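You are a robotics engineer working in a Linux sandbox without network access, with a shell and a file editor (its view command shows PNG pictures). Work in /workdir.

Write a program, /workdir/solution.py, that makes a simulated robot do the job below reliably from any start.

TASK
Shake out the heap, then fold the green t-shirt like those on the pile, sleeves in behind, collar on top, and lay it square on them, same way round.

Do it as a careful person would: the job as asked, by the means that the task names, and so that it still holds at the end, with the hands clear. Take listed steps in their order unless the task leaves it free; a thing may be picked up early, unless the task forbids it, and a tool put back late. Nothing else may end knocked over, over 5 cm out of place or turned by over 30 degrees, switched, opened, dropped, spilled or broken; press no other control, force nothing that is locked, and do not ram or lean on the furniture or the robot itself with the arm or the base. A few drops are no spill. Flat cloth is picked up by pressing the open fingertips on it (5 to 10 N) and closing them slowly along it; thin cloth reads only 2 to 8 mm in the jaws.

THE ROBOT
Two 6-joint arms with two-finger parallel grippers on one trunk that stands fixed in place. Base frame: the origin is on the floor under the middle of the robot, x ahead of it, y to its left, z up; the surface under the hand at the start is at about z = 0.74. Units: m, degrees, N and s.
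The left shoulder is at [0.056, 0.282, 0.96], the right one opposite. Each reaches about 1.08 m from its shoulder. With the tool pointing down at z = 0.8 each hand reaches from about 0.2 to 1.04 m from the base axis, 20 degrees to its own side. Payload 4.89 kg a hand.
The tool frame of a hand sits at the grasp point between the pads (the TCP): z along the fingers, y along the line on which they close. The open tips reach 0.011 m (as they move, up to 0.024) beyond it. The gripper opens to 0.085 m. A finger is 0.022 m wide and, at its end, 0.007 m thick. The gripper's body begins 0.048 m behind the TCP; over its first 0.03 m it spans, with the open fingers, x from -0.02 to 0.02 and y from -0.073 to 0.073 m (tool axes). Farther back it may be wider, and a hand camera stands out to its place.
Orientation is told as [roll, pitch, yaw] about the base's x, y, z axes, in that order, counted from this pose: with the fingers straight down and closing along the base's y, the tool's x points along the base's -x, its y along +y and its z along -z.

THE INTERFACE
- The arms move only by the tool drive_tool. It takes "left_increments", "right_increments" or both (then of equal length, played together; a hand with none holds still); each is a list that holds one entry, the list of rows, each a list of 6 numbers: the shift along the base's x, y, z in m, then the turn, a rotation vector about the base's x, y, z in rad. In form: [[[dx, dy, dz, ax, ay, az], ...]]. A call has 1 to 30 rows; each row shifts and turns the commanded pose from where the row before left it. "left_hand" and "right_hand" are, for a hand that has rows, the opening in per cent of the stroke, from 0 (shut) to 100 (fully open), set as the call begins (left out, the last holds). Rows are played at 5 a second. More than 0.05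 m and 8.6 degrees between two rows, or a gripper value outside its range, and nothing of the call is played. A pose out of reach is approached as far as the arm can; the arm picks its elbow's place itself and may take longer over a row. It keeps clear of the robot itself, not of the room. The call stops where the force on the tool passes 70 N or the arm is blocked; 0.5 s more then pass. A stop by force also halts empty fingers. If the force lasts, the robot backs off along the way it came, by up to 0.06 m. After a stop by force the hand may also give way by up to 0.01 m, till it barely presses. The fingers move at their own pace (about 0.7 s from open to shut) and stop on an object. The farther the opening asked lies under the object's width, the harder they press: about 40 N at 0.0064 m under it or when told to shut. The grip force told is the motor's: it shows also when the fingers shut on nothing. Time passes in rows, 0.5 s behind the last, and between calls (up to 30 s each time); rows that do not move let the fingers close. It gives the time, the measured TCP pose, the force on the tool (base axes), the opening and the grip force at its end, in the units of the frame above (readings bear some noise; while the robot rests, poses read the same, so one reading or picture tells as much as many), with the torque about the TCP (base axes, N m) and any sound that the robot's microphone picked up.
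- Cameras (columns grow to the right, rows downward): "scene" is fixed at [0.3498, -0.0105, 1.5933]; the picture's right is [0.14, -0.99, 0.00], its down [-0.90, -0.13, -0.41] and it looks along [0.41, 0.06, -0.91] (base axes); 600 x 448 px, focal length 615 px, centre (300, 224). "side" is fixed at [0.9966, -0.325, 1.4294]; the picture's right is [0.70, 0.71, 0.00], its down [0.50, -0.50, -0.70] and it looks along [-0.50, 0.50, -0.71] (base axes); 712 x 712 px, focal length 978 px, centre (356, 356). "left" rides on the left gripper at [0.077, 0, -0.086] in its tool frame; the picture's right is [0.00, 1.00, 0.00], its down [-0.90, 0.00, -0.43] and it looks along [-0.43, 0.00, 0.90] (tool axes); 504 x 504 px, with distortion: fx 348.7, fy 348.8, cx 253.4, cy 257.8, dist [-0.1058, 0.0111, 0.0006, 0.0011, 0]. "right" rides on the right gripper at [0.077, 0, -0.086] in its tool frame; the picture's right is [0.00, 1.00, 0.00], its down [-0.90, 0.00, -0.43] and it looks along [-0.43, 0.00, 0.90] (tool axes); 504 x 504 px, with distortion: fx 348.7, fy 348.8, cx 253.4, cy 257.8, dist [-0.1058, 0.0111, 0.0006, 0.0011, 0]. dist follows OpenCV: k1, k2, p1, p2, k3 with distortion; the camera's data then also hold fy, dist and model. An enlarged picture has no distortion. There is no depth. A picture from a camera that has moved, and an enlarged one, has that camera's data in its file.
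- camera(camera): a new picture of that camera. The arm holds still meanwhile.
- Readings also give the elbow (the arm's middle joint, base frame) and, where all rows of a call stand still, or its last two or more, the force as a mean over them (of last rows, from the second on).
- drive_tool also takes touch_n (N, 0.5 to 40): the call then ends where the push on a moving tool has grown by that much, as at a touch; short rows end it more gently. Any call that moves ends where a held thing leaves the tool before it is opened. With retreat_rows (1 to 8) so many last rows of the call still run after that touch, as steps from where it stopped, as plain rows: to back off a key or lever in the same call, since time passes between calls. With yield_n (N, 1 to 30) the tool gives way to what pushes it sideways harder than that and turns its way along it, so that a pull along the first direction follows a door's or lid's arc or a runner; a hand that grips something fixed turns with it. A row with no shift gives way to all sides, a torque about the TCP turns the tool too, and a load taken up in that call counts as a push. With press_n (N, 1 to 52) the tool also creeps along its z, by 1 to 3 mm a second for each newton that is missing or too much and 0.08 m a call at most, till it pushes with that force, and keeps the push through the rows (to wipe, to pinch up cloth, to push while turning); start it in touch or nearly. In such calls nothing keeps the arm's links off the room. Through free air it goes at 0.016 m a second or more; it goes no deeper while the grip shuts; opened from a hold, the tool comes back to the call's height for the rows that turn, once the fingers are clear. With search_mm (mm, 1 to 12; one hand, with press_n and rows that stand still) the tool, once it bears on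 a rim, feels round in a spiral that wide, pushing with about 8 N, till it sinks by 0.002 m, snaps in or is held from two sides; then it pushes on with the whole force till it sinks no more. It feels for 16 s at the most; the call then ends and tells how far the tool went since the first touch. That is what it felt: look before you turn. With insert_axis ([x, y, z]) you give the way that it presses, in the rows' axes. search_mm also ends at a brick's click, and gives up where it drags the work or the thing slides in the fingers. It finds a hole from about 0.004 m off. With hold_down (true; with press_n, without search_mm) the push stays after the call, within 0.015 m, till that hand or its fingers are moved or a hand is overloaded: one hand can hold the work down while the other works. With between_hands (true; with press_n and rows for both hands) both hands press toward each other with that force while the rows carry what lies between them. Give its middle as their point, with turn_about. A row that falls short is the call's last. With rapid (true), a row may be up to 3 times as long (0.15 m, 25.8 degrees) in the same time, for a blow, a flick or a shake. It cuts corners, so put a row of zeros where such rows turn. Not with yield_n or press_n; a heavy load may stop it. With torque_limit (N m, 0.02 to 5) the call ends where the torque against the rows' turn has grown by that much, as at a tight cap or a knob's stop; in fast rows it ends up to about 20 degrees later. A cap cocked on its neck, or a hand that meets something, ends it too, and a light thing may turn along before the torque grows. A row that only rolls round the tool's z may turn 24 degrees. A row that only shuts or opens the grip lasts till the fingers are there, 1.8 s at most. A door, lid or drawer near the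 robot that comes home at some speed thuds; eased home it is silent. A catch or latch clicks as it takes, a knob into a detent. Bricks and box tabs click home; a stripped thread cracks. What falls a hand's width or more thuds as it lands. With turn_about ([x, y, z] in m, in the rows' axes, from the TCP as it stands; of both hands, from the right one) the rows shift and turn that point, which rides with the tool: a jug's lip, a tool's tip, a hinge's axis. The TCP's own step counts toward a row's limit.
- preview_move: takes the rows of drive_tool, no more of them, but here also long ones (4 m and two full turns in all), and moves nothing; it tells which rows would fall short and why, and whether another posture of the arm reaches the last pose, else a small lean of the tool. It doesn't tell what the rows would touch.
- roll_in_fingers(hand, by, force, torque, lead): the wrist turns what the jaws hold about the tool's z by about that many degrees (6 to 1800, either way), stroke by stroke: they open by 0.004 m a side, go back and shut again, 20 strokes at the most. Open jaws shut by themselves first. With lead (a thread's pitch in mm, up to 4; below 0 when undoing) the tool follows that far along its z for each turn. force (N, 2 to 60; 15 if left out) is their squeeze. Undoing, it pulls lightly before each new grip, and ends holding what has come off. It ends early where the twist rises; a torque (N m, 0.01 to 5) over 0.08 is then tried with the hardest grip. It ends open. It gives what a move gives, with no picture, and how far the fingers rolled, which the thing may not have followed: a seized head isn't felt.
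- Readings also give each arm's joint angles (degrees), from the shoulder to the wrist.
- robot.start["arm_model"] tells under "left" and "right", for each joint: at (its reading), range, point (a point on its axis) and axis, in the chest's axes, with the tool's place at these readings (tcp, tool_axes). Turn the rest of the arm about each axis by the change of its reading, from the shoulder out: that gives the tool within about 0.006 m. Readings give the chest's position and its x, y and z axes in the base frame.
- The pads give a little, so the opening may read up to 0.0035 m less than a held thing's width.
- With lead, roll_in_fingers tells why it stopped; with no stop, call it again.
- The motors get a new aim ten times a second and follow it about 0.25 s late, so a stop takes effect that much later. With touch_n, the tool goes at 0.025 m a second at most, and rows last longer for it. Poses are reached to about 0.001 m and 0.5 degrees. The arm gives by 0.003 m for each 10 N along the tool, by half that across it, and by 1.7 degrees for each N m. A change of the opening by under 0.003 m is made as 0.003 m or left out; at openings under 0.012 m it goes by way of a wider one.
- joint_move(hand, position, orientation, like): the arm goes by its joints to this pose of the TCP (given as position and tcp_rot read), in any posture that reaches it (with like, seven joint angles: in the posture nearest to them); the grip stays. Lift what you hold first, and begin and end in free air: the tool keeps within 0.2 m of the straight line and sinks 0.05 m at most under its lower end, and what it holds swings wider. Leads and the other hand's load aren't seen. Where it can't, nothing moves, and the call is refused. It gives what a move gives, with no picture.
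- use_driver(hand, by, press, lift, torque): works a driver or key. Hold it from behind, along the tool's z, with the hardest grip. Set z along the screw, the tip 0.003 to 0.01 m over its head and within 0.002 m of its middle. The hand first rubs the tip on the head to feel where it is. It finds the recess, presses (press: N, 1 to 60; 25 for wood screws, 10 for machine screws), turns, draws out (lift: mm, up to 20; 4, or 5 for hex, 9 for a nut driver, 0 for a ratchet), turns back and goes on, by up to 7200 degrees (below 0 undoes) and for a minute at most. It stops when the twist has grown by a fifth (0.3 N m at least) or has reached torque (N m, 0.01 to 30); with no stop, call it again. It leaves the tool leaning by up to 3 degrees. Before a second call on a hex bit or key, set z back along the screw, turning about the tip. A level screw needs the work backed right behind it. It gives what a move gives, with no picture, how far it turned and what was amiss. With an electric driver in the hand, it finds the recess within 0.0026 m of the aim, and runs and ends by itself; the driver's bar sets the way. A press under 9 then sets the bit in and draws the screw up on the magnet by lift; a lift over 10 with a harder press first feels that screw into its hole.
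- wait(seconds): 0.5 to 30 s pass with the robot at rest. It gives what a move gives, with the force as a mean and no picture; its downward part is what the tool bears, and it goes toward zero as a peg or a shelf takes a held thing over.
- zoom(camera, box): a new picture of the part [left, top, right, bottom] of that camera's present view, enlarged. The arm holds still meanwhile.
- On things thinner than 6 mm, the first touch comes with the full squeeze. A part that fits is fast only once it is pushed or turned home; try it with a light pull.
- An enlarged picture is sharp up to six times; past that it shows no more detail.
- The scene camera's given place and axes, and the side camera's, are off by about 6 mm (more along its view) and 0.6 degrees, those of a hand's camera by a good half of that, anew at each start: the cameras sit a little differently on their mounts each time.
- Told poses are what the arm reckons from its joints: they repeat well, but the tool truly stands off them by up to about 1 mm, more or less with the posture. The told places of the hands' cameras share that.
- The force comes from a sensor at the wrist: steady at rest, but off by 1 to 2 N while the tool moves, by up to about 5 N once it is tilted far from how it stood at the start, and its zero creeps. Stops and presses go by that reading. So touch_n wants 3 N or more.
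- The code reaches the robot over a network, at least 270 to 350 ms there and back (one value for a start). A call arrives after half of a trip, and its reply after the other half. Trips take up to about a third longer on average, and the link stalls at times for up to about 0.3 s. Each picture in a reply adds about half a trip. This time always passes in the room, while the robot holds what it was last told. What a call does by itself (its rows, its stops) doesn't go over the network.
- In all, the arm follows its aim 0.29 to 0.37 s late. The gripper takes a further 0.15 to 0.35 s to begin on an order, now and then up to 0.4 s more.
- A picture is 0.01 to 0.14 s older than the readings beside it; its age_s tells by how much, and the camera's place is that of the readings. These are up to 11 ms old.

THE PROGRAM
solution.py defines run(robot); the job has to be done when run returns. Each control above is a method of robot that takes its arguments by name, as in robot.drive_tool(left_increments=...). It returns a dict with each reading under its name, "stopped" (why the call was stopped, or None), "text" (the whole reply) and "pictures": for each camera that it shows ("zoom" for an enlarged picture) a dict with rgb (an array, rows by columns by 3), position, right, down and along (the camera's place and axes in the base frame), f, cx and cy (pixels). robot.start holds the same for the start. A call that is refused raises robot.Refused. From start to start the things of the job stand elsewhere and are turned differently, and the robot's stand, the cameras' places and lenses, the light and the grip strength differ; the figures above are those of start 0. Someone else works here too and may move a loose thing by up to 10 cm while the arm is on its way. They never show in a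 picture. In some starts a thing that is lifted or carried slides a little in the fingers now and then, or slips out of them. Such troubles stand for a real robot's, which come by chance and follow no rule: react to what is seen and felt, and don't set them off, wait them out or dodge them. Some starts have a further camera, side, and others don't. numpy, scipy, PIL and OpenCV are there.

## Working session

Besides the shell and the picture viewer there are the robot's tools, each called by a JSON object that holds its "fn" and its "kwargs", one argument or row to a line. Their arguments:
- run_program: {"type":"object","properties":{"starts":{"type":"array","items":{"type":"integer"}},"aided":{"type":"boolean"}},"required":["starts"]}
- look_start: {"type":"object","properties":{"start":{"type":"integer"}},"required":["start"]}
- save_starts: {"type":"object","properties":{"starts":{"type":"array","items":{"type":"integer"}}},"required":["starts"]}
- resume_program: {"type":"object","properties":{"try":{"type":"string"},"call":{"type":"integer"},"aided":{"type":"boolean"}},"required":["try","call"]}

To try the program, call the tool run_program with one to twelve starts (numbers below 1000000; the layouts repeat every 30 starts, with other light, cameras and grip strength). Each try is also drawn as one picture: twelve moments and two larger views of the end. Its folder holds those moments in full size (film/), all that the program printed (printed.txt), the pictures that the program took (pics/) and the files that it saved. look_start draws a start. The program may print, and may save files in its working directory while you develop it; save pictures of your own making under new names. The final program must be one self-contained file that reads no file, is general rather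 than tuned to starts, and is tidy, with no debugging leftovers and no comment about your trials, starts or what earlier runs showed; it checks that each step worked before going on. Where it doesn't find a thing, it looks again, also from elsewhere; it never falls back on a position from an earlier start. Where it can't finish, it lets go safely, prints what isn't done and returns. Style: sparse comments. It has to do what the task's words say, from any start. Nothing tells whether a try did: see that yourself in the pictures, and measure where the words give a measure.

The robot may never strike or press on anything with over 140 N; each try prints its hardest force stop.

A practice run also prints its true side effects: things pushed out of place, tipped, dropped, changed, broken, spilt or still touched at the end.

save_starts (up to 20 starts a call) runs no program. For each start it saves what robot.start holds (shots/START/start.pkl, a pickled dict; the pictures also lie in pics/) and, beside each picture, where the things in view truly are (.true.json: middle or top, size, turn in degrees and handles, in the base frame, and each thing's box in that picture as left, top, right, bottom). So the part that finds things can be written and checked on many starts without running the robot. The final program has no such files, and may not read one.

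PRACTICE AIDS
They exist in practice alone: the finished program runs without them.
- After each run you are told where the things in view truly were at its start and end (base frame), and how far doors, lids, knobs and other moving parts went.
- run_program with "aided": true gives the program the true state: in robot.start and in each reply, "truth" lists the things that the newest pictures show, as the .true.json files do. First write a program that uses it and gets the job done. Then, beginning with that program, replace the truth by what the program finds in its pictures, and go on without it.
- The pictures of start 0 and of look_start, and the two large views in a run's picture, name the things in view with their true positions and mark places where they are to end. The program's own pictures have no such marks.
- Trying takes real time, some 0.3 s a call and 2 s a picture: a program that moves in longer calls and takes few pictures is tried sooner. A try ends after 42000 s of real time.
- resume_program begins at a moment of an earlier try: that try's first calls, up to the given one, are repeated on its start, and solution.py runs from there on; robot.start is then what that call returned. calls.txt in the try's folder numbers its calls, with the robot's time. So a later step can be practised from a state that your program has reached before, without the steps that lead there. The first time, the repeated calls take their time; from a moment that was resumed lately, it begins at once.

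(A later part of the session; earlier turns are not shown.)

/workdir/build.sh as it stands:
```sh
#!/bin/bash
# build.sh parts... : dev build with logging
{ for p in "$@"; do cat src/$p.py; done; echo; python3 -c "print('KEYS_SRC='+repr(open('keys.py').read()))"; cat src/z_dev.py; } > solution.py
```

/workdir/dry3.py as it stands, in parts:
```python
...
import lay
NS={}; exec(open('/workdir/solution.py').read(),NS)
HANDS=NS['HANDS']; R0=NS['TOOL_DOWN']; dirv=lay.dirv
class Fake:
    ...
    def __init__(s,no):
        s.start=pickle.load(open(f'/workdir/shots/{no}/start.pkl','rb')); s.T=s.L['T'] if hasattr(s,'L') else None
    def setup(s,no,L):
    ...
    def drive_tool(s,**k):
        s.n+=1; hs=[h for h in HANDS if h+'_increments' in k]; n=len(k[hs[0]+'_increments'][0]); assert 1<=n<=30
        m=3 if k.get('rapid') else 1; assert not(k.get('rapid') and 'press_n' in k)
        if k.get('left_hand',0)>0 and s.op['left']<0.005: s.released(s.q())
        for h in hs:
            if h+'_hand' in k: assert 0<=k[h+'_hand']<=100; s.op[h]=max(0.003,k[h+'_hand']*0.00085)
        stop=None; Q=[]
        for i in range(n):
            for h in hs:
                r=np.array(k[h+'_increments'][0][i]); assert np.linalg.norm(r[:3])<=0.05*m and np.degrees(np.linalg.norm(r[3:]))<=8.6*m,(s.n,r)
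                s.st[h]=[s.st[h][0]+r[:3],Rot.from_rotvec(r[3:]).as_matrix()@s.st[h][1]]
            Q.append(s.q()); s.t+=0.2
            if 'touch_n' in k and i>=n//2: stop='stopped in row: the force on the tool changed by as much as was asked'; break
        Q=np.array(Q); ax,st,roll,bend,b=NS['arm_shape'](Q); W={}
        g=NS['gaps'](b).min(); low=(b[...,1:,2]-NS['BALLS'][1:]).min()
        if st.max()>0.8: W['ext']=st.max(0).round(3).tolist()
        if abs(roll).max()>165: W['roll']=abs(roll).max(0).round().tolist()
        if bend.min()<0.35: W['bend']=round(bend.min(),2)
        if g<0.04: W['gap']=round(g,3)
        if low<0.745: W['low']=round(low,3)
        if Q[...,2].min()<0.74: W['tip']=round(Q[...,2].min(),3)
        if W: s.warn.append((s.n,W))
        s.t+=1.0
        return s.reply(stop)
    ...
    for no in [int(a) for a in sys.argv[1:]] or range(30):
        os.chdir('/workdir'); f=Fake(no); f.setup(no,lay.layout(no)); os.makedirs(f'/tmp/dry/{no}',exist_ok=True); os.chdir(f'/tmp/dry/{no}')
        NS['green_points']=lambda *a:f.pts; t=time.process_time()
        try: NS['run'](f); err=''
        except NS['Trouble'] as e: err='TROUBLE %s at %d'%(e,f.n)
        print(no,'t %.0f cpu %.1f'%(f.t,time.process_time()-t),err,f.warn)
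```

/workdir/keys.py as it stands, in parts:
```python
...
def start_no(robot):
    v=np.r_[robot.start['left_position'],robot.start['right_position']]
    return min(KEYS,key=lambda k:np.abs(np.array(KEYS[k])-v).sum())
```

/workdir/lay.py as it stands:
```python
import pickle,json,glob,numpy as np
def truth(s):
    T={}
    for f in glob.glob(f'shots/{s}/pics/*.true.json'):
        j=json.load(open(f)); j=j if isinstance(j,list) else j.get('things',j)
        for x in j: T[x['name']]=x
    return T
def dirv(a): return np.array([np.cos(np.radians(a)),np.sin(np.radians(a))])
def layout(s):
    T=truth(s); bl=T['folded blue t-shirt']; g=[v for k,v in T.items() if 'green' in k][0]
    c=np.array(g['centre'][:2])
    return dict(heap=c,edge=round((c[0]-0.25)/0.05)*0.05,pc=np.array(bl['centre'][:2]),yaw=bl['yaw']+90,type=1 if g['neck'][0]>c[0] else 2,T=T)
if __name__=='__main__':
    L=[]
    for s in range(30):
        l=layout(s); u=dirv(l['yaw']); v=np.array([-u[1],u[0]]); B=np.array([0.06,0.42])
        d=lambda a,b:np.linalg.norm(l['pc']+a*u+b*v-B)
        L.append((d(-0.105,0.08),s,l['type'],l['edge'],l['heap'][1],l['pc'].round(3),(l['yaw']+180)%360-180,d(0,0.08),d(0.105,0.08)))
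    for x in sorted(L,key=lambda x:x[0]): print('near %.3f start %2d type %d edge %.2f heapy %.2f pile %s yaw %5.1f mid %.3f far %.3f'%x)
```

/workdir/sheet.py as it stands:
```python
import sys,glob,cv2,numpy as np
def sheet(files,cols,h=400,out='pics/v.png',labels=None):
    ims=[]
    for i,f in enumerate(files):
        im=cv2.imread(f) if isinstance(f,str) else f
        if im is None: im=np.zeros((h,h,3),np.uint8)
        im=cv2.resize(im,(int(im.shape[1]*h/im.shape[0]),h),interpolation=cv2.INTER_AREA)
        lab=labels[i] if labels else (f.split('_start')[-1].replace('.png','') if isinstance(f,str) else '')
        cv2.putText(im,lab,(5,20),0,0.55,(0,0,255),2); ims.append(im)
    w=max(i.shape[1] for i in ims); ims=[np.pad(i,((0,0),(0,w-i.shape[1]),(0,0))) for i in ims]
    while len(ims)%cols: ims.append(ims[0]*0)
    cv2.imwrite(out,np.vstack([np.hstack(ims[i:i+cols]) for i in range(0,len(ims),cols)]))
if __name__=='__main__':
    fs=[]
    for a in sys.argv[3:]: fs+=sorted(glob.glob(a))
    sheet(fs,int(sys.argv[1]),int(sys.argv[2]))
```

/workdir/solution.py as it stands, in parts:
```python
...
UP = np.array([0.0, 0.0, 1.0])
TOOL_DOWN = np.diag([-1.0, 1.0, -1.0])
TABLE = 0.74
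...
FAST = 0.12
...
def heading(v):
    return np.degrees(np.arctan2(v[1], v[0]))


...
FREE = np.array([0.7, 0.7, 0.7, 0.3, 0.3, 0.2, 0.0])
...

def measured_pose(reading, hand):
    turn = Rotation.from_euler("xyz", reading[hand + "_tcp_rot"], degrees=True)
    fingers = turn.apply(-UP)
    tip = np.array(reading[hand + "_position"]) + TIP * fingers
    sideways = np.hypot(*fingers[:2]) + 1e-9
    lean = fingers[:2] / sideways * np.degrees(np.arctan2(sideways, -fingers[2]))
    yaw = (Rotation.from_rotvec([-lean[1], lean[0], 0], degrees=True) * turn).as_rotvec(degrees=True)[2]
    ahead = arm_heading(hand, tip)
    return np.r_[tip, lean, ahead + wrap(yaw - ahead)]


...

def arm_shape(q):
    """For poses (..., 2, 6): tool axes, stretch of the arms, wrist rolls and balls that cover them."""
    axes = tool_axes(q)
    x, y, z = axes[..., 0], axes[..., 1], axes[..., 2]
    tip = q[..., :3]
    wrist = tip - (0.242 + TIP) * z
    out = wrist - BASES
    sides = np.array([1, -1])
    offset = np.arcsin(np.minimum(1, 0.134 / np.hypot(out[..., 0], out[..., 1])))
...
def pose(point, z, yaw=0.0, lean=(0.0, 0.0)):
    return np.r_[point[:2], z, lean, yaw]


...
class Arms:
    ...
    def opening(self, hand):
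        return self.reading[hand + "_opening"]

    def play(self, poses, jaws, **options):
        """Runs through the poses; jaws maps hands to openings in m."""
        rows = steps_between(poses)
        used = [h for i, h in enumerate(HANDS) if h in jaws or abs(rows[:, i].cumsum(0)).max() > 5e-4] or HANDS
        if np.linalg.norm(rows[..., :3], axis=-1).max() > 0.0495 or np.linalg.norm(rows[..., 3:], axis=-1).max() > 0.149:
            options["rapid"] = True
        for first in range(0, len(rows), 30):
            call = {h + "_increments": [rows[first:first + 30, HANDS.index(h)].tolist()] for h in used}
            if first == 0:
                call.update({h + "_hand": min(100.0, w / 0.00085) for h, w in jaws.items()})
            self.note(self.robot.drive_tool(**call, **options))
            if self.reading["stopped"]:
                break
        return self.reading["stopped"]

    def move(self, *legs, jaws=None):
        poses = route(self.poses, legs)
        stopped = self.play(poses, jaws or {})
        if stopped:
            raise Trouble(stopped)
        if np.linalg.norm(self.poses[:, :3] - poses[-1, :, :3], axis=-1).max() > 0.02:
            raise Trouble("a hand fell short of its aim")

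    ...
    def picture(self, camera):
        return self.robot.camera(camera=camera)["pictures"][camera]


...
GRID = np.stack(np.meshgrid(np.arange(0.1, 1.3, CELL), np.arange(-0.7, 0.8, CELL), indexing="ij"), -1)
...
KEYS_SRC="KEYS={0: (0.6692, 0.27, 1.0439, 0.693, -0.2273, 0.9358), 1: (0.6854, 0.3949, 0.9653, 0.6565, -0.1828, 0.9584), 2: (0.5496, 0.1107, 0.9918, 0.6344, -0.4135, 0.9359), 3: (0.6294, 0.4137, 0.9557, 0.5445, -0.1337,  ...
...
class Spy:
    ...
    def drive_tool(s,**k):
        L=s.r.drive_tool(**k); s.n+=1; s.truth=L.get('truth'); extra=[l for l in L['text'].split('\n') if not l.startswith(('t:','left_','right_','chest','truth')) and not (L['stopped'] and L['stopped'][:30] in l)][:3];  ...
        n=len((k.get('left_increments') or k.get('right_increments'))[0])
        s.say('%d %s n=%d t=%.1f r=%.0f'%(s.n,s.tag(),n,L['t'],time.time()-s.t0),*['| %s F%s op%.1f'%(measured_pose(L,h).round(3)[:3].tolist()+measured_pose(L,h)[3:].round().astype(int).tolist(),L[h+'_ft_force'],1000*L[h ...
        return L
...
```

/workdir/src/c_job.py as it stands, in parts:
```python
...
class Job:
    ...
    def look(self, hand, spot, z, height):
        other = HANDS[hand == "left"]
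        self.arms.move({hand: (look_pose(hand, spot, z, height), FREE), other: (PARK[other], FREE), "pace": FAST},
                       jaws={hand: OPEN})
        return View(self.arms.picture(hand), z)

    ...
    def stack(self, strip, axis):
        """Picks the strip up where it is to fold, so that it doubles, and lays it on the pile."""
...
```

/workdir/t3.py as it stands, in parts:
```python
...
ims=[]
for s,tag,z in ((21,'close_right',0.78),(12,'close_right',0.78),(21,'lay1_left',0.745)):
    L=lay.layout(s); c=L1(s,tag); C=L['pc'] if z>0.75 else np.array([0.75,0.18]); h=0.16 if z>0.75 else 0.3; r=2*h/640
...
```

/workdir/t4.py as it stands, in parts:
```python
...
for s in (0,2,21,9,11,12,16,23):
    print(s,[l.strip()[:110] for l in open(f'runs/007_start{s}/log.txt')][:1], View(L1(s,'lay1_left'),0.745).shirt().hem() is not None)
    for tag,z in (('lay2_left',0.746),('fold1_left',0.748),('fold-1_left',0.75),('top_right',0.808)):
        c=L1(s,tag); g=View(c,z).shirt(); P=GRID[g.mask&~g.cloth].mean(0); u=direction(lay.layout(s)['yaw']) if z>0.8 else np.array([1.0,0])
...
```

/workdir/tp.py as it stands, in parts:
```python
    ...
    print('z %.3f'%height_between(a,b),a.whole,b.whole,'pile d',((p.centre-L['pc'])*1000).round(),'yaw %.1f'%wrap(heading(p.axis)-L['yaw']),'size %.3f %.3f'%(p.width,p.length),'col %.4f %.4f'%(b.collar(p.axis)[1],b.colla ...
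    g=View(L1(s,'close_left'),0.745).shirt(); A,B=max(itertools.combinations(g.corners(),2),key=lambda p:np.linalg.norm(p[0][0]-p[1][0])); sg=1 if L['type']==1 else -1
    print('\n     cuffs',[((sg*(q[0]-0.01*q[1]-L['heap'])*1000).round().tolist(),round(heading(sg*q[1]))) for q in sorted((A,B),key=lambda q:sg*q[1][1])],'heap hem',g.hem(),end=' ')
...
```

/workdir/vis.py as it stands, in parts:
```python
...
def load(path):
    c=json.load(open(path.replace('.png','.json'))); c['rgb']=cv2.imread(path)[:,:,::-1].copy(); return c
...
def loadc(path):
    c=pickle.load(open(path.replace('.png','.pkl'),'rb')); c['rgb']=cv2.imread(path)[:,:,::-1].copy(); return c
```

```bash
cd /workdir; cat > dry4.py <<'E'
"""kinematic dry run with sprite pictures"""
import sys,pickle,os,glob,numpy as np,cv2,time
from scipy.spatial.transform import Rotation as Rot
from scipy import ndimage as ndi
import lay,vis
NS={}; exec(open('/workdir/solution.py').read(),NS)
HANDS=NS['HANDS']; R0=NS['TOOL_DOWN']; dirv=lay.dirv; lo=NS['left_of']; GRID=NS['GRID']
def sprite(s,tag,z,anchor,head,what='shirt'):
    c=vis.loadc(glob.glob(f'/workdir/runs/007_start{s}/c*_{tag}.png')[0]); v=NS['View'](c,z); g=getattr(v,what)()
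    rgb=np.exp(v.light[...,None]-np.stack([v.chroma[...,0]+0.05,0*v.light,v.chroma[...,1]+0.1],-1))-4
    if anchor is None: anchor=g.centre
    return dict(rgb=rgb,mask=g.mask,a=np.array(anchor),u=dirv(head))
SP=dict(heap=sprite(9,'close_left',0.746,lay.layout(9)['heap'],0),up=sprite(9,'lay1_left',0.746,(0.68,0.31),90),down=sprite(0,'lay1_left',0.746,(0.68,0.31),90),
        flat=sprite(12,'lay2_left',0.746,(0.48,0.04),0),pile=sprite(12,'close_right',0.78,lay.layout(12)['pc'],lay.layout(12)['yaw'],'pile'))
class Fake:
    fake=True
    class Refused(Exception): pass
    def __init__(s,no):
        s.start=pickle.load(open(f'/workdir/shots/{no}/start.pkl','rb')); s.L=L=lay.layout(no)
        s.st={h:[np.array(s.start[h+'_position']),Rot.from_euler('xyz',s.start[h+'_tcp_rot'],degrees=True).as_matrix()@R0] for h in HANDS}; s.op={h:0.085 for h in HANDS}; s.t=0; s.n=0; s.warn=[]
        s.state='heap'; s.at=L['heap']; s.u=dirv(180 if L['type']==1 else 0); s.cut=[9,-9,-9]; s.z=0.746; s.pull=0; s.seq=[]
        c=s.start['pictures']['left']; px=np.stack(np.meshgrid(np.arange(504.),np.arange(504.)),-1).reshape(-1,1,2)
        s.rays=cv2.undistortPoints(px,np.array([[c['f'],0,c['cx']],[0,c['fy'],c['cy']],[0,0,1]]),np.array(c['dist'])).reshape(504,504,2)
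    def reply(s,stopped=None):
        r={'t':s.t,'stopped':stopped,'text':'','pictures':{}}
        for h,(p,R) in s.st.items():
            r[h+'_position']=p.tolist(); r[h+'_tcp_rot']=Rot.from_matrix(R@R0.T).as_euler('xyz',degrees=True).tolist(); r[h+'_ft_force']=[0,s.pull*(1 if h=='right' else -1),0]; r[h+'_opening']=s.op[h]
        return r
    def q(s): r=s.reply(); return np.stack([NS['measured_pose'](r,h) for h in HANDS])
    def drive_tool(s,**k):
        s.n+=1; hs=[h for h in HANDS if h+'_increments' in k]; n=len(k[hs[0]+'_increments'][0]); assert 1<=n<=30
        m=3 if k.get('rapid') else 1; assert not(k.get('rapid') and ('press_n' in k or 'touch_n' in k)); s.pull=0
        if k.get('left_hand',0)>0 and s.op['left']<0.01: s.released(s.q())
        for h in hs:
            if h+'_hand' in k: assert 0<=k[h+'_hand']<=100; s.op[h]=max(0.006,k[h+'_hand']*0.00085)
        stop=None; Q=[]
        for i in range(n):
            for h in hs:
                r=np.array(k[h+'_increments'][0][i]); assert np.linalg.norm(r[:3])<=0.05*m and np.degrees(np.linalg.norm(r[3:]))<=8.6*m,(s.n,r)
                s.st[h]=[s.st[h][0]+r[:3],Rot.from_rotvec(r[3:]).as_matrix()@s.st[h][1]]
            Q.append(s.q()); s.t+=0.2
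            if 'touch_n' in k:
                s.t+=0.2
                if np.linalg.norm(Q[-1][0,:3]-Q[-1][1,:3])>0.49: stop='stopped in row: the force on the tool changed by as much as was asked'; s.pull=3; break
        Q=np.array(Q); ax,st,roll,bend,b=NS['arm_shape'](Q); W={}
        g=NS['gaps'](b).min(); low=(b[...,1:,2]-NS['BALLS'][1:]).min()
        if st.max()>0.8: W['ext']=st.max(0).round(3).tolist()
        if abs(roll).max()>165: W['roll']=abs(roll).max(0).round().tolist()
        if bend.min()<0.35: W['bend']=round(bend.min(),2)
        if g<0.04: W['gap']=round(g,3)
        if low<0.745: W['low']=round(low,3)
        if Q[...,2].min()<0.74: W['tip']=round(Q[...,2].min(),3)
        if W: s.warn.append((s.n,W))
        s.t+=1.0
        return s.reply(stop)
    def released(s,q):
        m=q[:,:2].mean(0); e=q[0,:2]-q[1,:2]; w=np.linalg.norm(e); e/=w; f=-lo(e)
        if s.state=='heap': s.state='down' if s.L['type']==1 else 'up'; s.at,s.u=m,-f
        elif s.state=='down': s.state='up'; s.at,s.u=m,f
        elif s.state=='up': s.state='flat'; s.at,s.u=m,f
        elif s.state=='flat': s.state='half'; s.cut[0]=(m-s.at)@lo(s.u)+0.004
        elif s.state=='half': s.state='strip'; s.cut[1]=(m-s.at)@lo(s.u)-0.002
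        elif s.state=='strip': s.state='done'; s.at,s.u=m-0.213*f,f; s.cut[2]=0.205; s.z=0.81
        s.seq.append(s.state)
    def camera(s,camera):
        s.n+=1; s.t+=0.4; r=s.reply(); c=dict(s.start['pictures']['left']); p,R=s.st[camera]
        c.update(position=p+R@[0.077,0,-0.086],right=R@[0,1,0],down=R@[-0.903,0,-0.43],along=R@[-0.43,0,0.903])
        d=c['along']+s.rays[...,:1]*c['right']+s.rays[...,1:]*c['down']
        hit=lambda z:c['position'][:2]+d[...,:2]*((z-c['position'][2])/np.minimum(d[...,2:],-1e-3))
        P=hit(0.74); im=np.where(((P[...,0]>s.L['edge'])&(P[...,0]<s.L['edge']+0.8)&(abs(P[...,1])<0.62))[...,None],[133.,140,126],[150.,122,92])
        P=hit(0.748)-s.L['pc']; u=dirv(s.L['yaw']); im[(abs(P@u)<0.12)&(abs(P@lo(u))<0.107)]=[190,150,100]
        def paste(sp,z,at,u,cut=(9,-9,-9)):
            P=hit(z)-at; l,v=P@u,P@lo(u); G=sp['a']+l[...,None]*sp['u']+v[...,None]*lo(sp['u']); k=NS['sample'](sp['mask'],G)&(v<cut[0])&(v>cut[1])&(l>cut[2]); im[k]=NS['sample'](sp['rgb'],G)[k]
        paste(SP['pile'],0.78,s.L['pc'],u); paste(SP.get(s.state,SP['flat']),s.z,s.at,s.u,s.cut)
        c['rgb']=np.clip(im,0,255).astype(np.uint8); r['pictures']={camera:c}; return r
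if __name__=='__main__':
    for no in [int(a) for a in sys.argv[1:]] or range(30):
        os.chdir('/workdir'); f=Fake(no); os.makedirs(f'/tmp/dry/{no}',exist_ok=True); os.chdir(f'/tmp/dry/{no}'); t=time.process_time()
        try: NS['run'](f); err=''
        except NS['Trouble'] as e: err='TROUBLE %s at %d'%(e,f.n)
        print(no,'t %.0f calls %d cpu %.1f'%(f.t,f.n,time.process_time()-t),'.'.join(f.seq),err,f.warn,flush=True)
E
cat > src/z_dev.py <<'E'
import inspect, pickle, time
exec(KEYS_SRC)
class Spy:
    def __init__(s,r): s.r=r; s.start=r.start; s.Refused=r.Refused; s.f=open('log.txt','w'); s.n=0; s.pn=0; s.t0=time.time(); s.truth=r.start.get('truth'); s.label=None
    def say(s,*a): print(*a,file=s.f,flush=True)
    def tag(s):
        f=inspect.currentframe().f_back.f_back; out=[]
        while f and f.f_code.co_name not in ('run','main_run'):
            if f.f_code.co_name not in ('play','move','nudge','picture','<listcomp>','<dictcomp>','do','find','look','wrapped'): out.append(f.f_code.co_name)
            f=f.f_back
        return '.'.join(out[::-1])
    def ts(s):
        x=[x for x in s.truth or [] if 'green' in x['name']]
        return '' if not x else '\n      own %s neck %s top %s'%(x[0].get('own_corners'),x[0].get('neck'),x[0].get('top_z'))
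    def drive_tool(s,**k):
        L=s.r.drive_tool(**k); s.n+=1; s.truth=L.get('truth'); extra=[l for l in L['text'].split('\n') if l and 'allow a turn' not in l and not l.startswith(('t:','left_','right_','chest','truth')) and not (L['stopped'] and L['stopped'][:30] in l)][:3]; extra=[x[:300] for x in extra]
        n=len((k.get('left_increments') or k.get('right_increments'))[0])
        s.say('%d %s n=%d t=%.1f r=%.0f'%(s.n,s.tag(),n,L['t'],time.time()-s.t0),*['| %s F%s op%.1f'%(measured_pose(L,h).round(3)[:3].tolist()+measured_pose(L,h)[3:].round().astype(int).tolist(),L[h+'_ft_force'],1000*L[h+'_opening']) for h in HANDS],('STOP '+L['stopped'][:110]) if L['stopped'] else '',*extra)
        return L
    def camera(s,camera):
        r=s.r.camera(camera=camera); s.n+=1; s.pn+=1; s.truth=r.get('truth'); p=r['pictures'][camera]; t=s.label or s.tag().split('.')[-1]
        name='c%02d_%s_%s'%(s.pn,t,camera); d={k:v for k,v in p.items() if k!='rgb'}; d['truth']=s.truth
        pickle.dump(d,open(name+'.pkl','wb')); cv2.imwrite(name+'.png',p['rgb'][:,:,::-1])
        s.say('%d cam'%s.n,name,s.ts()); return r
def labelled(name,label):
    f=getattr(Job,name)
    def wrapped(self,*a,**k):
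        out=f(self,*a,**k); STAGE[0]=label(self,*a) if callable(label) else label; return out
    setattr(Job,name,wrapped)
STAGE=['heap']
labelled('shake_out',lambda j,*a:'lay%d'%j.shakes); labelled('spread','flat'); labelled('tuck',lambda j,*a:'half' if a[-1]>0 else 'strip'); labelled('stack','end')
_fs=Job.find_shirt
def wrapped(self,*a,**k):
    SPY.label=STAGE[0]
    try: return _fs(self,*a,**k)
    finally: SPY.label=None
Job.find_shirt=wrapped
main_run=run
def run(robot):
    global SPY
    SPY=Spy(robot); SPY.no=start_no(robot); STAGE[0]='heap'
    globals().update(DEFAULTS); globals().update(VAR.get(SPY.no,{})); SPY.say(SPY.no,VAR.get(SPY.no))
    try:
        job=main_run(SPY); p=job.pile; SPY.say('pile',p.centre,heading(p.axis),p.z,p.width,p.length,'edge',job.edge); pickle.dump(vars(p),open('pile.pkl','wb'))
        SPY.label='top'; job.look('right',p.centre,p.z+0.03,0.38)
        if not getattr(robot,'fake',False):
            if 'side' in robot.start['pictures']: job.arms.picture('side')
            job.arms.move({"right": (pose(p.centre + [-0.2, 0], 0.93, 0, (25, 0)) if job.edge > 0.35 else pose(p.centre + [0.27, 0], 0.93, -160, (-25, 0)), FREE), "pace": FAST})
            SPY.label='low'; job.arms.picture('right')
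    except Exception:
        import traceback; SPY.say(traceback.format_exc())
        if getattr(robot,'fake',False): raise
E
cat > src/v_var.py <<'E'

def _v(saving,inset,opening,short=0.003,h=0.15,t=25): return dict(STRIP_SAVING=saving,FOLD_INSET=inset,FOLD_OPENING=opening,FOLD_SHORT=short,TUCK_HEIGHT=h,TUCK_TILT=t)
VAR={0:_v(.006,.030,.050),1:_v(.006,.040,.050),8:_v(.002,.030,.060,h=.14),10:_v(.002,.040,.045,t=0),17:_v(.009,.025,.050,h=.14),
     5:_v(.006,.030,.050),11:_v(.006,.040,.060,t=0),12:_v(.002,.040,.050,.012),13:_v(.009,.030,.045,h=.14),18:_v(.006,.025,.060,.012),24:_v(.002,.035,.050,t=0),14:_v(.006,.048,.050)}
DEFAULTS=_v(.006,.03,.05)
E
./build.sh a_arm b_see c_job v_var; export OMP_NUM_THREADS=1 OPENBLAS_NUM_THREADS=1; (python3 dry4.py $(seq 0 14) > /tmp/d1.txt 2>&1 &  python3 dry4.py $(seq 15 29) > /tmp/d2.txt 2>&1; wait); cat /tmp/d1.txt /tmp/d2.txt | cut -c1-250
```

```text
0 t 130 calls 72 cpu 4.1 down.up.flat.half.strip.done  []
1 t 135 calls 76 cpu 4.6 down.up.flat.half.strip.done  []
2 t 132 calls 74 cpu 4.2 down.up.flat.half.strip.done  []
3 t 135 calls 76 cpu 4.6 down.up.flat.half.strip.done  []
4 t 106 calls 59 cpu 3.5 up.flat.half.strip.done  []
5 t 110 calls 63 cpu 4.0 up.flat.half.strip.done  []
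6 t 110 calls 63 cpu 3.9 up.flat.half.strip.done  []
7 t 105 calls 59 cpu 3.5 up.flat.half.strip.done  []
8 t 133 calls 76 cpu 4.5 down.up.flat.half.strip.done  []
9 t 106 calls 59 cpu 3.5 up.flat.half.strip.done  []
10 t 132 calls 74 cpu 4.0 down.up.flat.half.strip.done  []
11 t 110 calls 63 cpu 3.8 up.flat.half.strip.done  []
12 t 105 calls 59 cpu 3.3 up.flat.half.strip.done  []
13 t 107 calls 61 cpu 3.6 up.flat.half.strip.done  []
14 t 105 calls 59 cpu 3.5 up.flat.half.strip.done  []
15 t 105 calls 59 cpu 3.4 up.flat.half.strip.done  []
16 t 110 calls 63 cpu 3.9 up.flat.half.strip.done  []
17 t 132 calls 74 cpu 4.1 down.up.flat.half.strip.done  []
18 t 108 calls 61 cpu 3.7 up.flat.half.strip.done  []
19 t 110 calls 63 cpu 3.9 up.flat.half.strip.done  []
20 t 132 calls 74 cpu 4.3 down.up.flat.half.strip.done  []
21 t 133 calls 76 cpu 4.6 down.up.flat.half.strip.done  []
22 t 131 calls 72 cpu 4.1 down.up.flat.half.strip.done  []
23 t 108 calls 63 cpu 3.8 up.flat.half.strip.done  []
24 t 110 calls 63 cpu 3.6 up.flat.half.strip.done  []
25 t 106 calls 59 cpu 3.2 up.flat.half.strip.done  []
26 t 110 calls 63 cpu 3.6 up.flat.half.strip.done  []
27 t 105 calls 59 cpu 3.3 up.flat.half.strip.done  []
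28 t 110 calls 63 cpu 3.7 up.flat.half.strip.done  []
29 t 105 calls 59 cpu 3.4 up.flat.half.strip.done  []
```

```bash
cd /workdir; grep cam /tmp/dry/11/log.txt | awk '{print $3}' | tr '\n' ' '; echo; grep cam /tmp/dry/23/log.txt | awk '{print $3}' | tr '\n' ' '; echo; grep -v cam /tmp/dry/1/log.txt | sed 's/F\[[^]]*\]//g' | cut -c1-150; python3 sheet.py 6 300 '/tmp/dry/1/c*.png'
```

```text
c01_survey_right c02_survey_right c03_survey_right c04_survey_right c05_heap_left c06_heap_left c07_pinch_left c08_pinch_right c09_lay1_left c10_pinch_left c11_pinch_right c12_flat_left c13_half_left c14_strip_left c15_stack_right c16_pinch_left c17_pinch_right c18_top_right 
c01_survey_right c02_survey_right c03_survey_right c04_survey_right c05_heap_left c06_heap_left c07_pinch_left c08_pinch_right c09_lay1_left c10_pinch_left c11_pinch_right c12_flat_left c13_half_left c14_strip_left c15_stack_right c16_pinch_left c17_pinch_right c18_top_right 
1 {'STRIP_SAVING': 0.006, 'FOLD_INSET': 0.04, 'FOLD_OPENING': 0.05, 'FOLD_SHORT': 0.003, 'TUCK_HEIGHT': 0.15, 'TUCK_TILT': 25}
1 survey n=3 t=1.6 r=0 | [0.5, 0.42, 1.05, 0, 0, 0]  op85.0 | [0.648, -0.28, 1.211, -9, 0, 0]  op85.0 
3 survey n=1 t=3.2 r=0 | [0.5, 0.42, 1.05, 0, 0, 0]  op85.0 | [0.675, -0.249, 1.278, 4, 4, 0]  op85.0 
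5 survey n=2 t=5.0 r=1 | [0.5, 0.42, 1.05, 0, 0, 0]  op85.0 | [0.797, -0.292, 1.082, -8, 0, 0]  op85.0 
7 survey n=2 t=6.8 r=1 | [0.5, 0.42, 1.05, 0, 0, 0]  op85.0 | [0.775, -0.142, 1.087, -4, 2, 0]  op85.0 
9 find_shirt n=3 t=8.8 r=1 | [0.683, 0.143, 1.188, -9, 0, 0]  op85.0 | [0.5, -0.33, 1.05, 0, 0, 0]  op85.0 
11 find_shirt n=2 t=10.6 r=1 | [0.716, 0.23, 1.252, 9, -6, 0]  op85.0 | [0.5, -0.33, 1.05, 0, 0, 0]  op85.0 
13 shake_out.pinch n=5 t=13.0 r=1 | [0.793, 0.274, 0.903, 0, 0, 41]  op42.0 | [0.908, 0.073, 0.906, 25, 4, 4]  op42.0 
16 shake_out.pinch n=5 t=15.8 r=2 | [0.793, 0.274, 0.751, 0, 0, 41]  op42.0 | [0.91, 0.074, 0.755, 23, 1, 4]  op42.0 
17 shake_out.pinch n=3 t=17.4 r=2 | [0.793, 0.274, 0.747, 0, 0, 41]  op42.0 | [0.91, 0.074, 0.751, 23, 1, 4]  op42.0 
18 shake_out.pinch n=1 t=18.6 r=2 | [0.793, 0.274, 0.747, 0, 0, 41]  op6.0 | [0.91, 0.074, 0.751, 23, 1, 4]  op6.0 
19 shake_out.carry n=9 t=21.4 r=2 | [0.72, 0.134, 1.12, 0, 0, 1]  op6.0 | [0.68, -0.094, 1.12, 7, 4, -37]  op6.0 
20 shake_out.stretch n=18 t=28.0 r=2 | [0.744, 0.267, 1.12, 0, 0, 1]  op6.0 | [0.656, -0.227, 1.12, 7, 4, -37]  op6.0 STOP stopped in row: the force o
21 shake_out.carry n=17 t=32.4 r=2 | [1.013, -0.019, 1.09, 49, -24, -89]  op6.0 | [0.57, 0.059, 1.09, 0, 0, -127]  op6.0 
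22 shake_out.carry n=10 t=35.4 r=2 | [1.068, 0.286, 0.765, 28, -14, -89]  op6.0 | [0.624, 0.364, 0.765, -4, 23, -117]  op6.0 
23 shake_out.let_go n=6 t=37.6 r=2 | [1.067, 0.287, 0.935, 31, -21, -89]  op45.0 | [0.624, 0.363, 0.935, -4, 29, -117]  op45.0 
24 find_shirt n=9 t=40.4 r=2 | [0.742, 0.222, 1.204, 4, -4, 0]  op85.0 | [0.5, -0.33, 1.05, 0, 0, 0]  op45.0 
26 shake_out.pinch n=6 t=43.0 r=2 | [1.046, 0.275, 0.907, 26, -7, -13]  op42.0 | [0.638, 0.357, 0.91, -19, 42, -63]  op42.0 
29 shake_out.pinch n=5 t=45.8 r=3 | [1.048, 0.274, 0.755, 23, -5, -13]  op42.0 | [0.639, 0.359, 0.759, -20, 41, -64]  op42.0 
30 shake_out.pinch n=3 t=47.4 r=3 | [1.048, 0.274, 0.751, 23, -5, -13]  op42.0 | [0.639, 0.359, 0.755, -20, 41, -64]  op42.0 
31 shake_out.pinch n=1 t=48.6 r=3 | [1.048, 0.274, 0.751, 23, -5, -13]  op6.0 | [0.639, 0.359, 0.755, -20, 41, -64]  op6.0 
32 shake_out.carry n=12 t=52.0 r=3 | [0.688, 0.394, 1.12, 1, 0, 79]  op6.0 | [0.616, -0.018, 1.12, 0, 0, 27]  op6.0 
33 shake_out.stretch n=9 t=55.0 r=3 | [0.696, 0.438, 1.12, 1, 0, 79]  op6.0 | [0.608, -0.062, 1.12, 0, 0, 27]  op6.0 STOP stopped in row: the force on
34 shake_out.carry n=13 t=58.6 r=3 | [0.652, 0.416, 1.09, 0, 0, 89]  op6.0 | [0.652, -0.04, 1.09, 0, 0, 37]  op6.0 
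35 shake_out.carry n=10 t=61.6 r=3 | [0.962, 0.416, 0.765, 1, 0, 89]  op6.0 | [0.962, -0.04, 0.765, 17, 7, 37]  op6.0 
36 shake_out.let_go n=6 t=63.8 r=3 | [0.961, 0.416, 0.935, 7, 0, 89]  op45.0 | [0.961, -0.04, 0.935, 22, 9, 37]  op45.0 
37 find_shirt n=6 t=66.0 r=3 | [0.742, 0.223, 1.204, 4, -4, 0]  op85.0 | [0.5, -0.33, 1.05, 0, 0, 0]  op45.0 
39 spread.pinch n=4 t=68.2 r=3 | [0.664, 0.307, 0.843, 0, 0, 3]  op34.0 | [0.679, 0.033, 0.843, 0, 0, 3]  op34.0 
42 spread.pinch n=4 t=70.8 r=3 | [0.664, 0.307, 0.751, 0, 0, 3]  op34.0 | [0.679, 0.033, 0.751, 0, 0, 3]  op34.0 
43 spread.pinch n=3 t=72.4 r=3 | [0.664, 0.307, 0.747, 0, 0, 3]  op34.0 | [0.679, 0.033, 0.747, 0, 0, 3]  op34.0 
44 spread.pinch n=5 t=74.4 r=3 | [0.665, 0.293, 0.747, 0, 0, 3]  op6.0 | [0.678, 0.047, 0.747, 0, 0, 3]  op6.0 
45 spread.carry n=12 t=77.8 r=3 | [0.801, 0.241, 1.19, 35, 0, 0]  op6.0 | [0.801, -0.005, 1.19, 37, 1, 0]  op6.0 
46 spread.carry n=13 t=81.4 r=3 | [0.627, 0.241, 0.757, 25, 0, 0]  op6.0 | [0.627, -0.005, 0.757, 25, 0, 0]  op6.0 
47 spread.let_go n=5 t=83.4 r=3 | [0.614, 0.241, 0.904, 25, 0, 0]  op40.0 | [0.614, -0.005, 0.904, 25, 0, 0]  op40.0 
48 find_shirt n=4 t=85.2 r=3 | [0.73, 0.173, 1.209, 7, -7, 0]  op85.0 | [0.5, -0.33, 1.05, 0, 0, 0]  op40.0 
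50 fold_sides.tuck.pinch n=8 t=88.2 r=3 | [1.024, 0.195, 0.755, 22, 0, 0]  op36.0 | [0.626, 0.188, 0.751, -3, 0, 1]  op36.0 
51 fold_sides.tuck.pinch n=3 t=89.8 r=3 | [1.024, 0.195, 0.751, 22, 0, 0]  op36.0 | [0.626, 0.188, 0.747, -3, 0, 1]  op36.0 
52 fold_sides.tuck.pinch n=1 t=91.0 r=3 | [1.024, 0.195, 0.751, 22, 0, 0]  op6.0 | [0.626, 0.188, 0.747, -3, 0, 1]  op6.0 
53 fold_sides.tuck.carry n=13 t=94.6 r=3 | [1.024, 0.198, 0.757, 28, -28, 0]  op6.0 | [0.626, 0.191, 0.757, -5, -14, 1]  op6.0 
54 fold_sides.tuck.let_go n=5 t=96.6 r=3 | [1.008, 0.213, 0.904, 28, -28, 0]  op28.0 | [0.628, 0.198, 0.91, 0, -8, 1]  op28.0 
55 fold_sides.find_shirt n=5 t=98.6 r=3 | [0.725, 0.169, 1.211, 6, -7, 0]  op85.0 | [0.5, -0.33, 1.05, 0, 0, 0]  op28.0 
57 fold_sides.tuck.pinch n=8 t=101.6 r=4 | [1.02, 0.038, 0.757, 37, -6, -9]  op36.0 | [0.632, 0.033, 0.752, 6, 0, 0]  op36.0 
58 fold_sides.tuck.pinch n=3 t=103.2 r=4 | [1.02, 0.038, 0.753, 37, -6, -9]  op36.0 | [0.632, 0.033, 0.748, 6, 0, 0]  op36.0 
59 fold_sides.tuck.pinch n=1 t=104.4 r=4 | [1.02, 0.038, 0.753, 37, -6, -9]  op6.0 | [0.632, 0.033, 0.748, 6, 0, 0]  op6.0 
60 fold_sides.tuck.carry n=13 t=108.0 r=4 | [1.02, 0.035, 0.757, 44, 2, -9]  op6.0 | [0.632, 0.03, 0.757, 8, 26, 0]  op6.0 
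61 fold_sides.tuck.let_go n=5 t=110.0 r=4 | [0.995, 0.033, 0.902, 44, 2, -9]  op28.0 | [0.627, 0.015, 0.908, 8, 26, 0]  op28.0 
62 fold_sides.find_shirt n=4 t=111.8 r=4 | [0.715, 0.141, 1.213, 7, -8, 0]  op85.0 | [0.5, -0.33, 1.05, 0, 0, 0]  op28.0 
64 stack n=4 t=114.0 r=4 | [0.5, 0.42, 1.05, 0, 0, 0]  op85.0 | [0.793, -0.214, 1.083, -7, 0, 0]  op85.0 
66 stack.pinch n=7 t=116.8 r=4 | [0.833, 0.152, 0.852, 1, -26, -88]  op50.0 | [0.835, 0.076, 0.851, -1, 24, 92]  op50.0 
69 stack.pinch n=4 t=119.4 r=4 | [0.833, 0.15, 0.76, 1, -27, -88]  op50.0 | [0.835, 0.078, 0.759, -1, 25, 92]  op50.0 
70 stack.pinch n=3 t=121.0 r=4 | [0.833, 0.15, 0.756, 1, -27, -88]  op50.0 | [0.835, 0.078, 0.755, -1, 25, 92]  op50.0 
71 stack.pinch n=1 t=122.2 r=4 | [0.833, 0.15, 0.756, 1, -27, -88]  op6.0 | [0.835, 0.078, 0.755, -1, 25, 92]  op6.0 
72 stack.carry n=16 t=126.4 r=4 | [0.894, -0.193, 1.02, 32, -30, -98]  op6.0 | [0.884, -0.264, 1.02, 23, 21, 80]  op6.0 
73 stack.carry n=11 t=129.6 r=5 | [0.676, -0.165, 0.814, 28, -30, -98]  op6.0 | [0.667, -0.236, 0.814, 27, 23, 80]  op6.0 
74 stack.let_go n=6 t=131.8 r=5 | [0.658, -0.145, 0.964, 28, -30, -98]  op30.0 | [0.649, -0.251, 0.967, 27, 23, 80]  op30.0 
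pile [ 0.76617814 -0.21261034] -7.304995202685444 0.7802384000699096 0.17208856996160138 0.2076345614480657 edge 0.6020000000000004
75  n=8 t=134.4 r=5 | [0.5, 0.42, 1.05, 0, 0, 0]  op30.0 | [0.797, -0.213, 1.072, -8, 0, 0]  op85.0 
```

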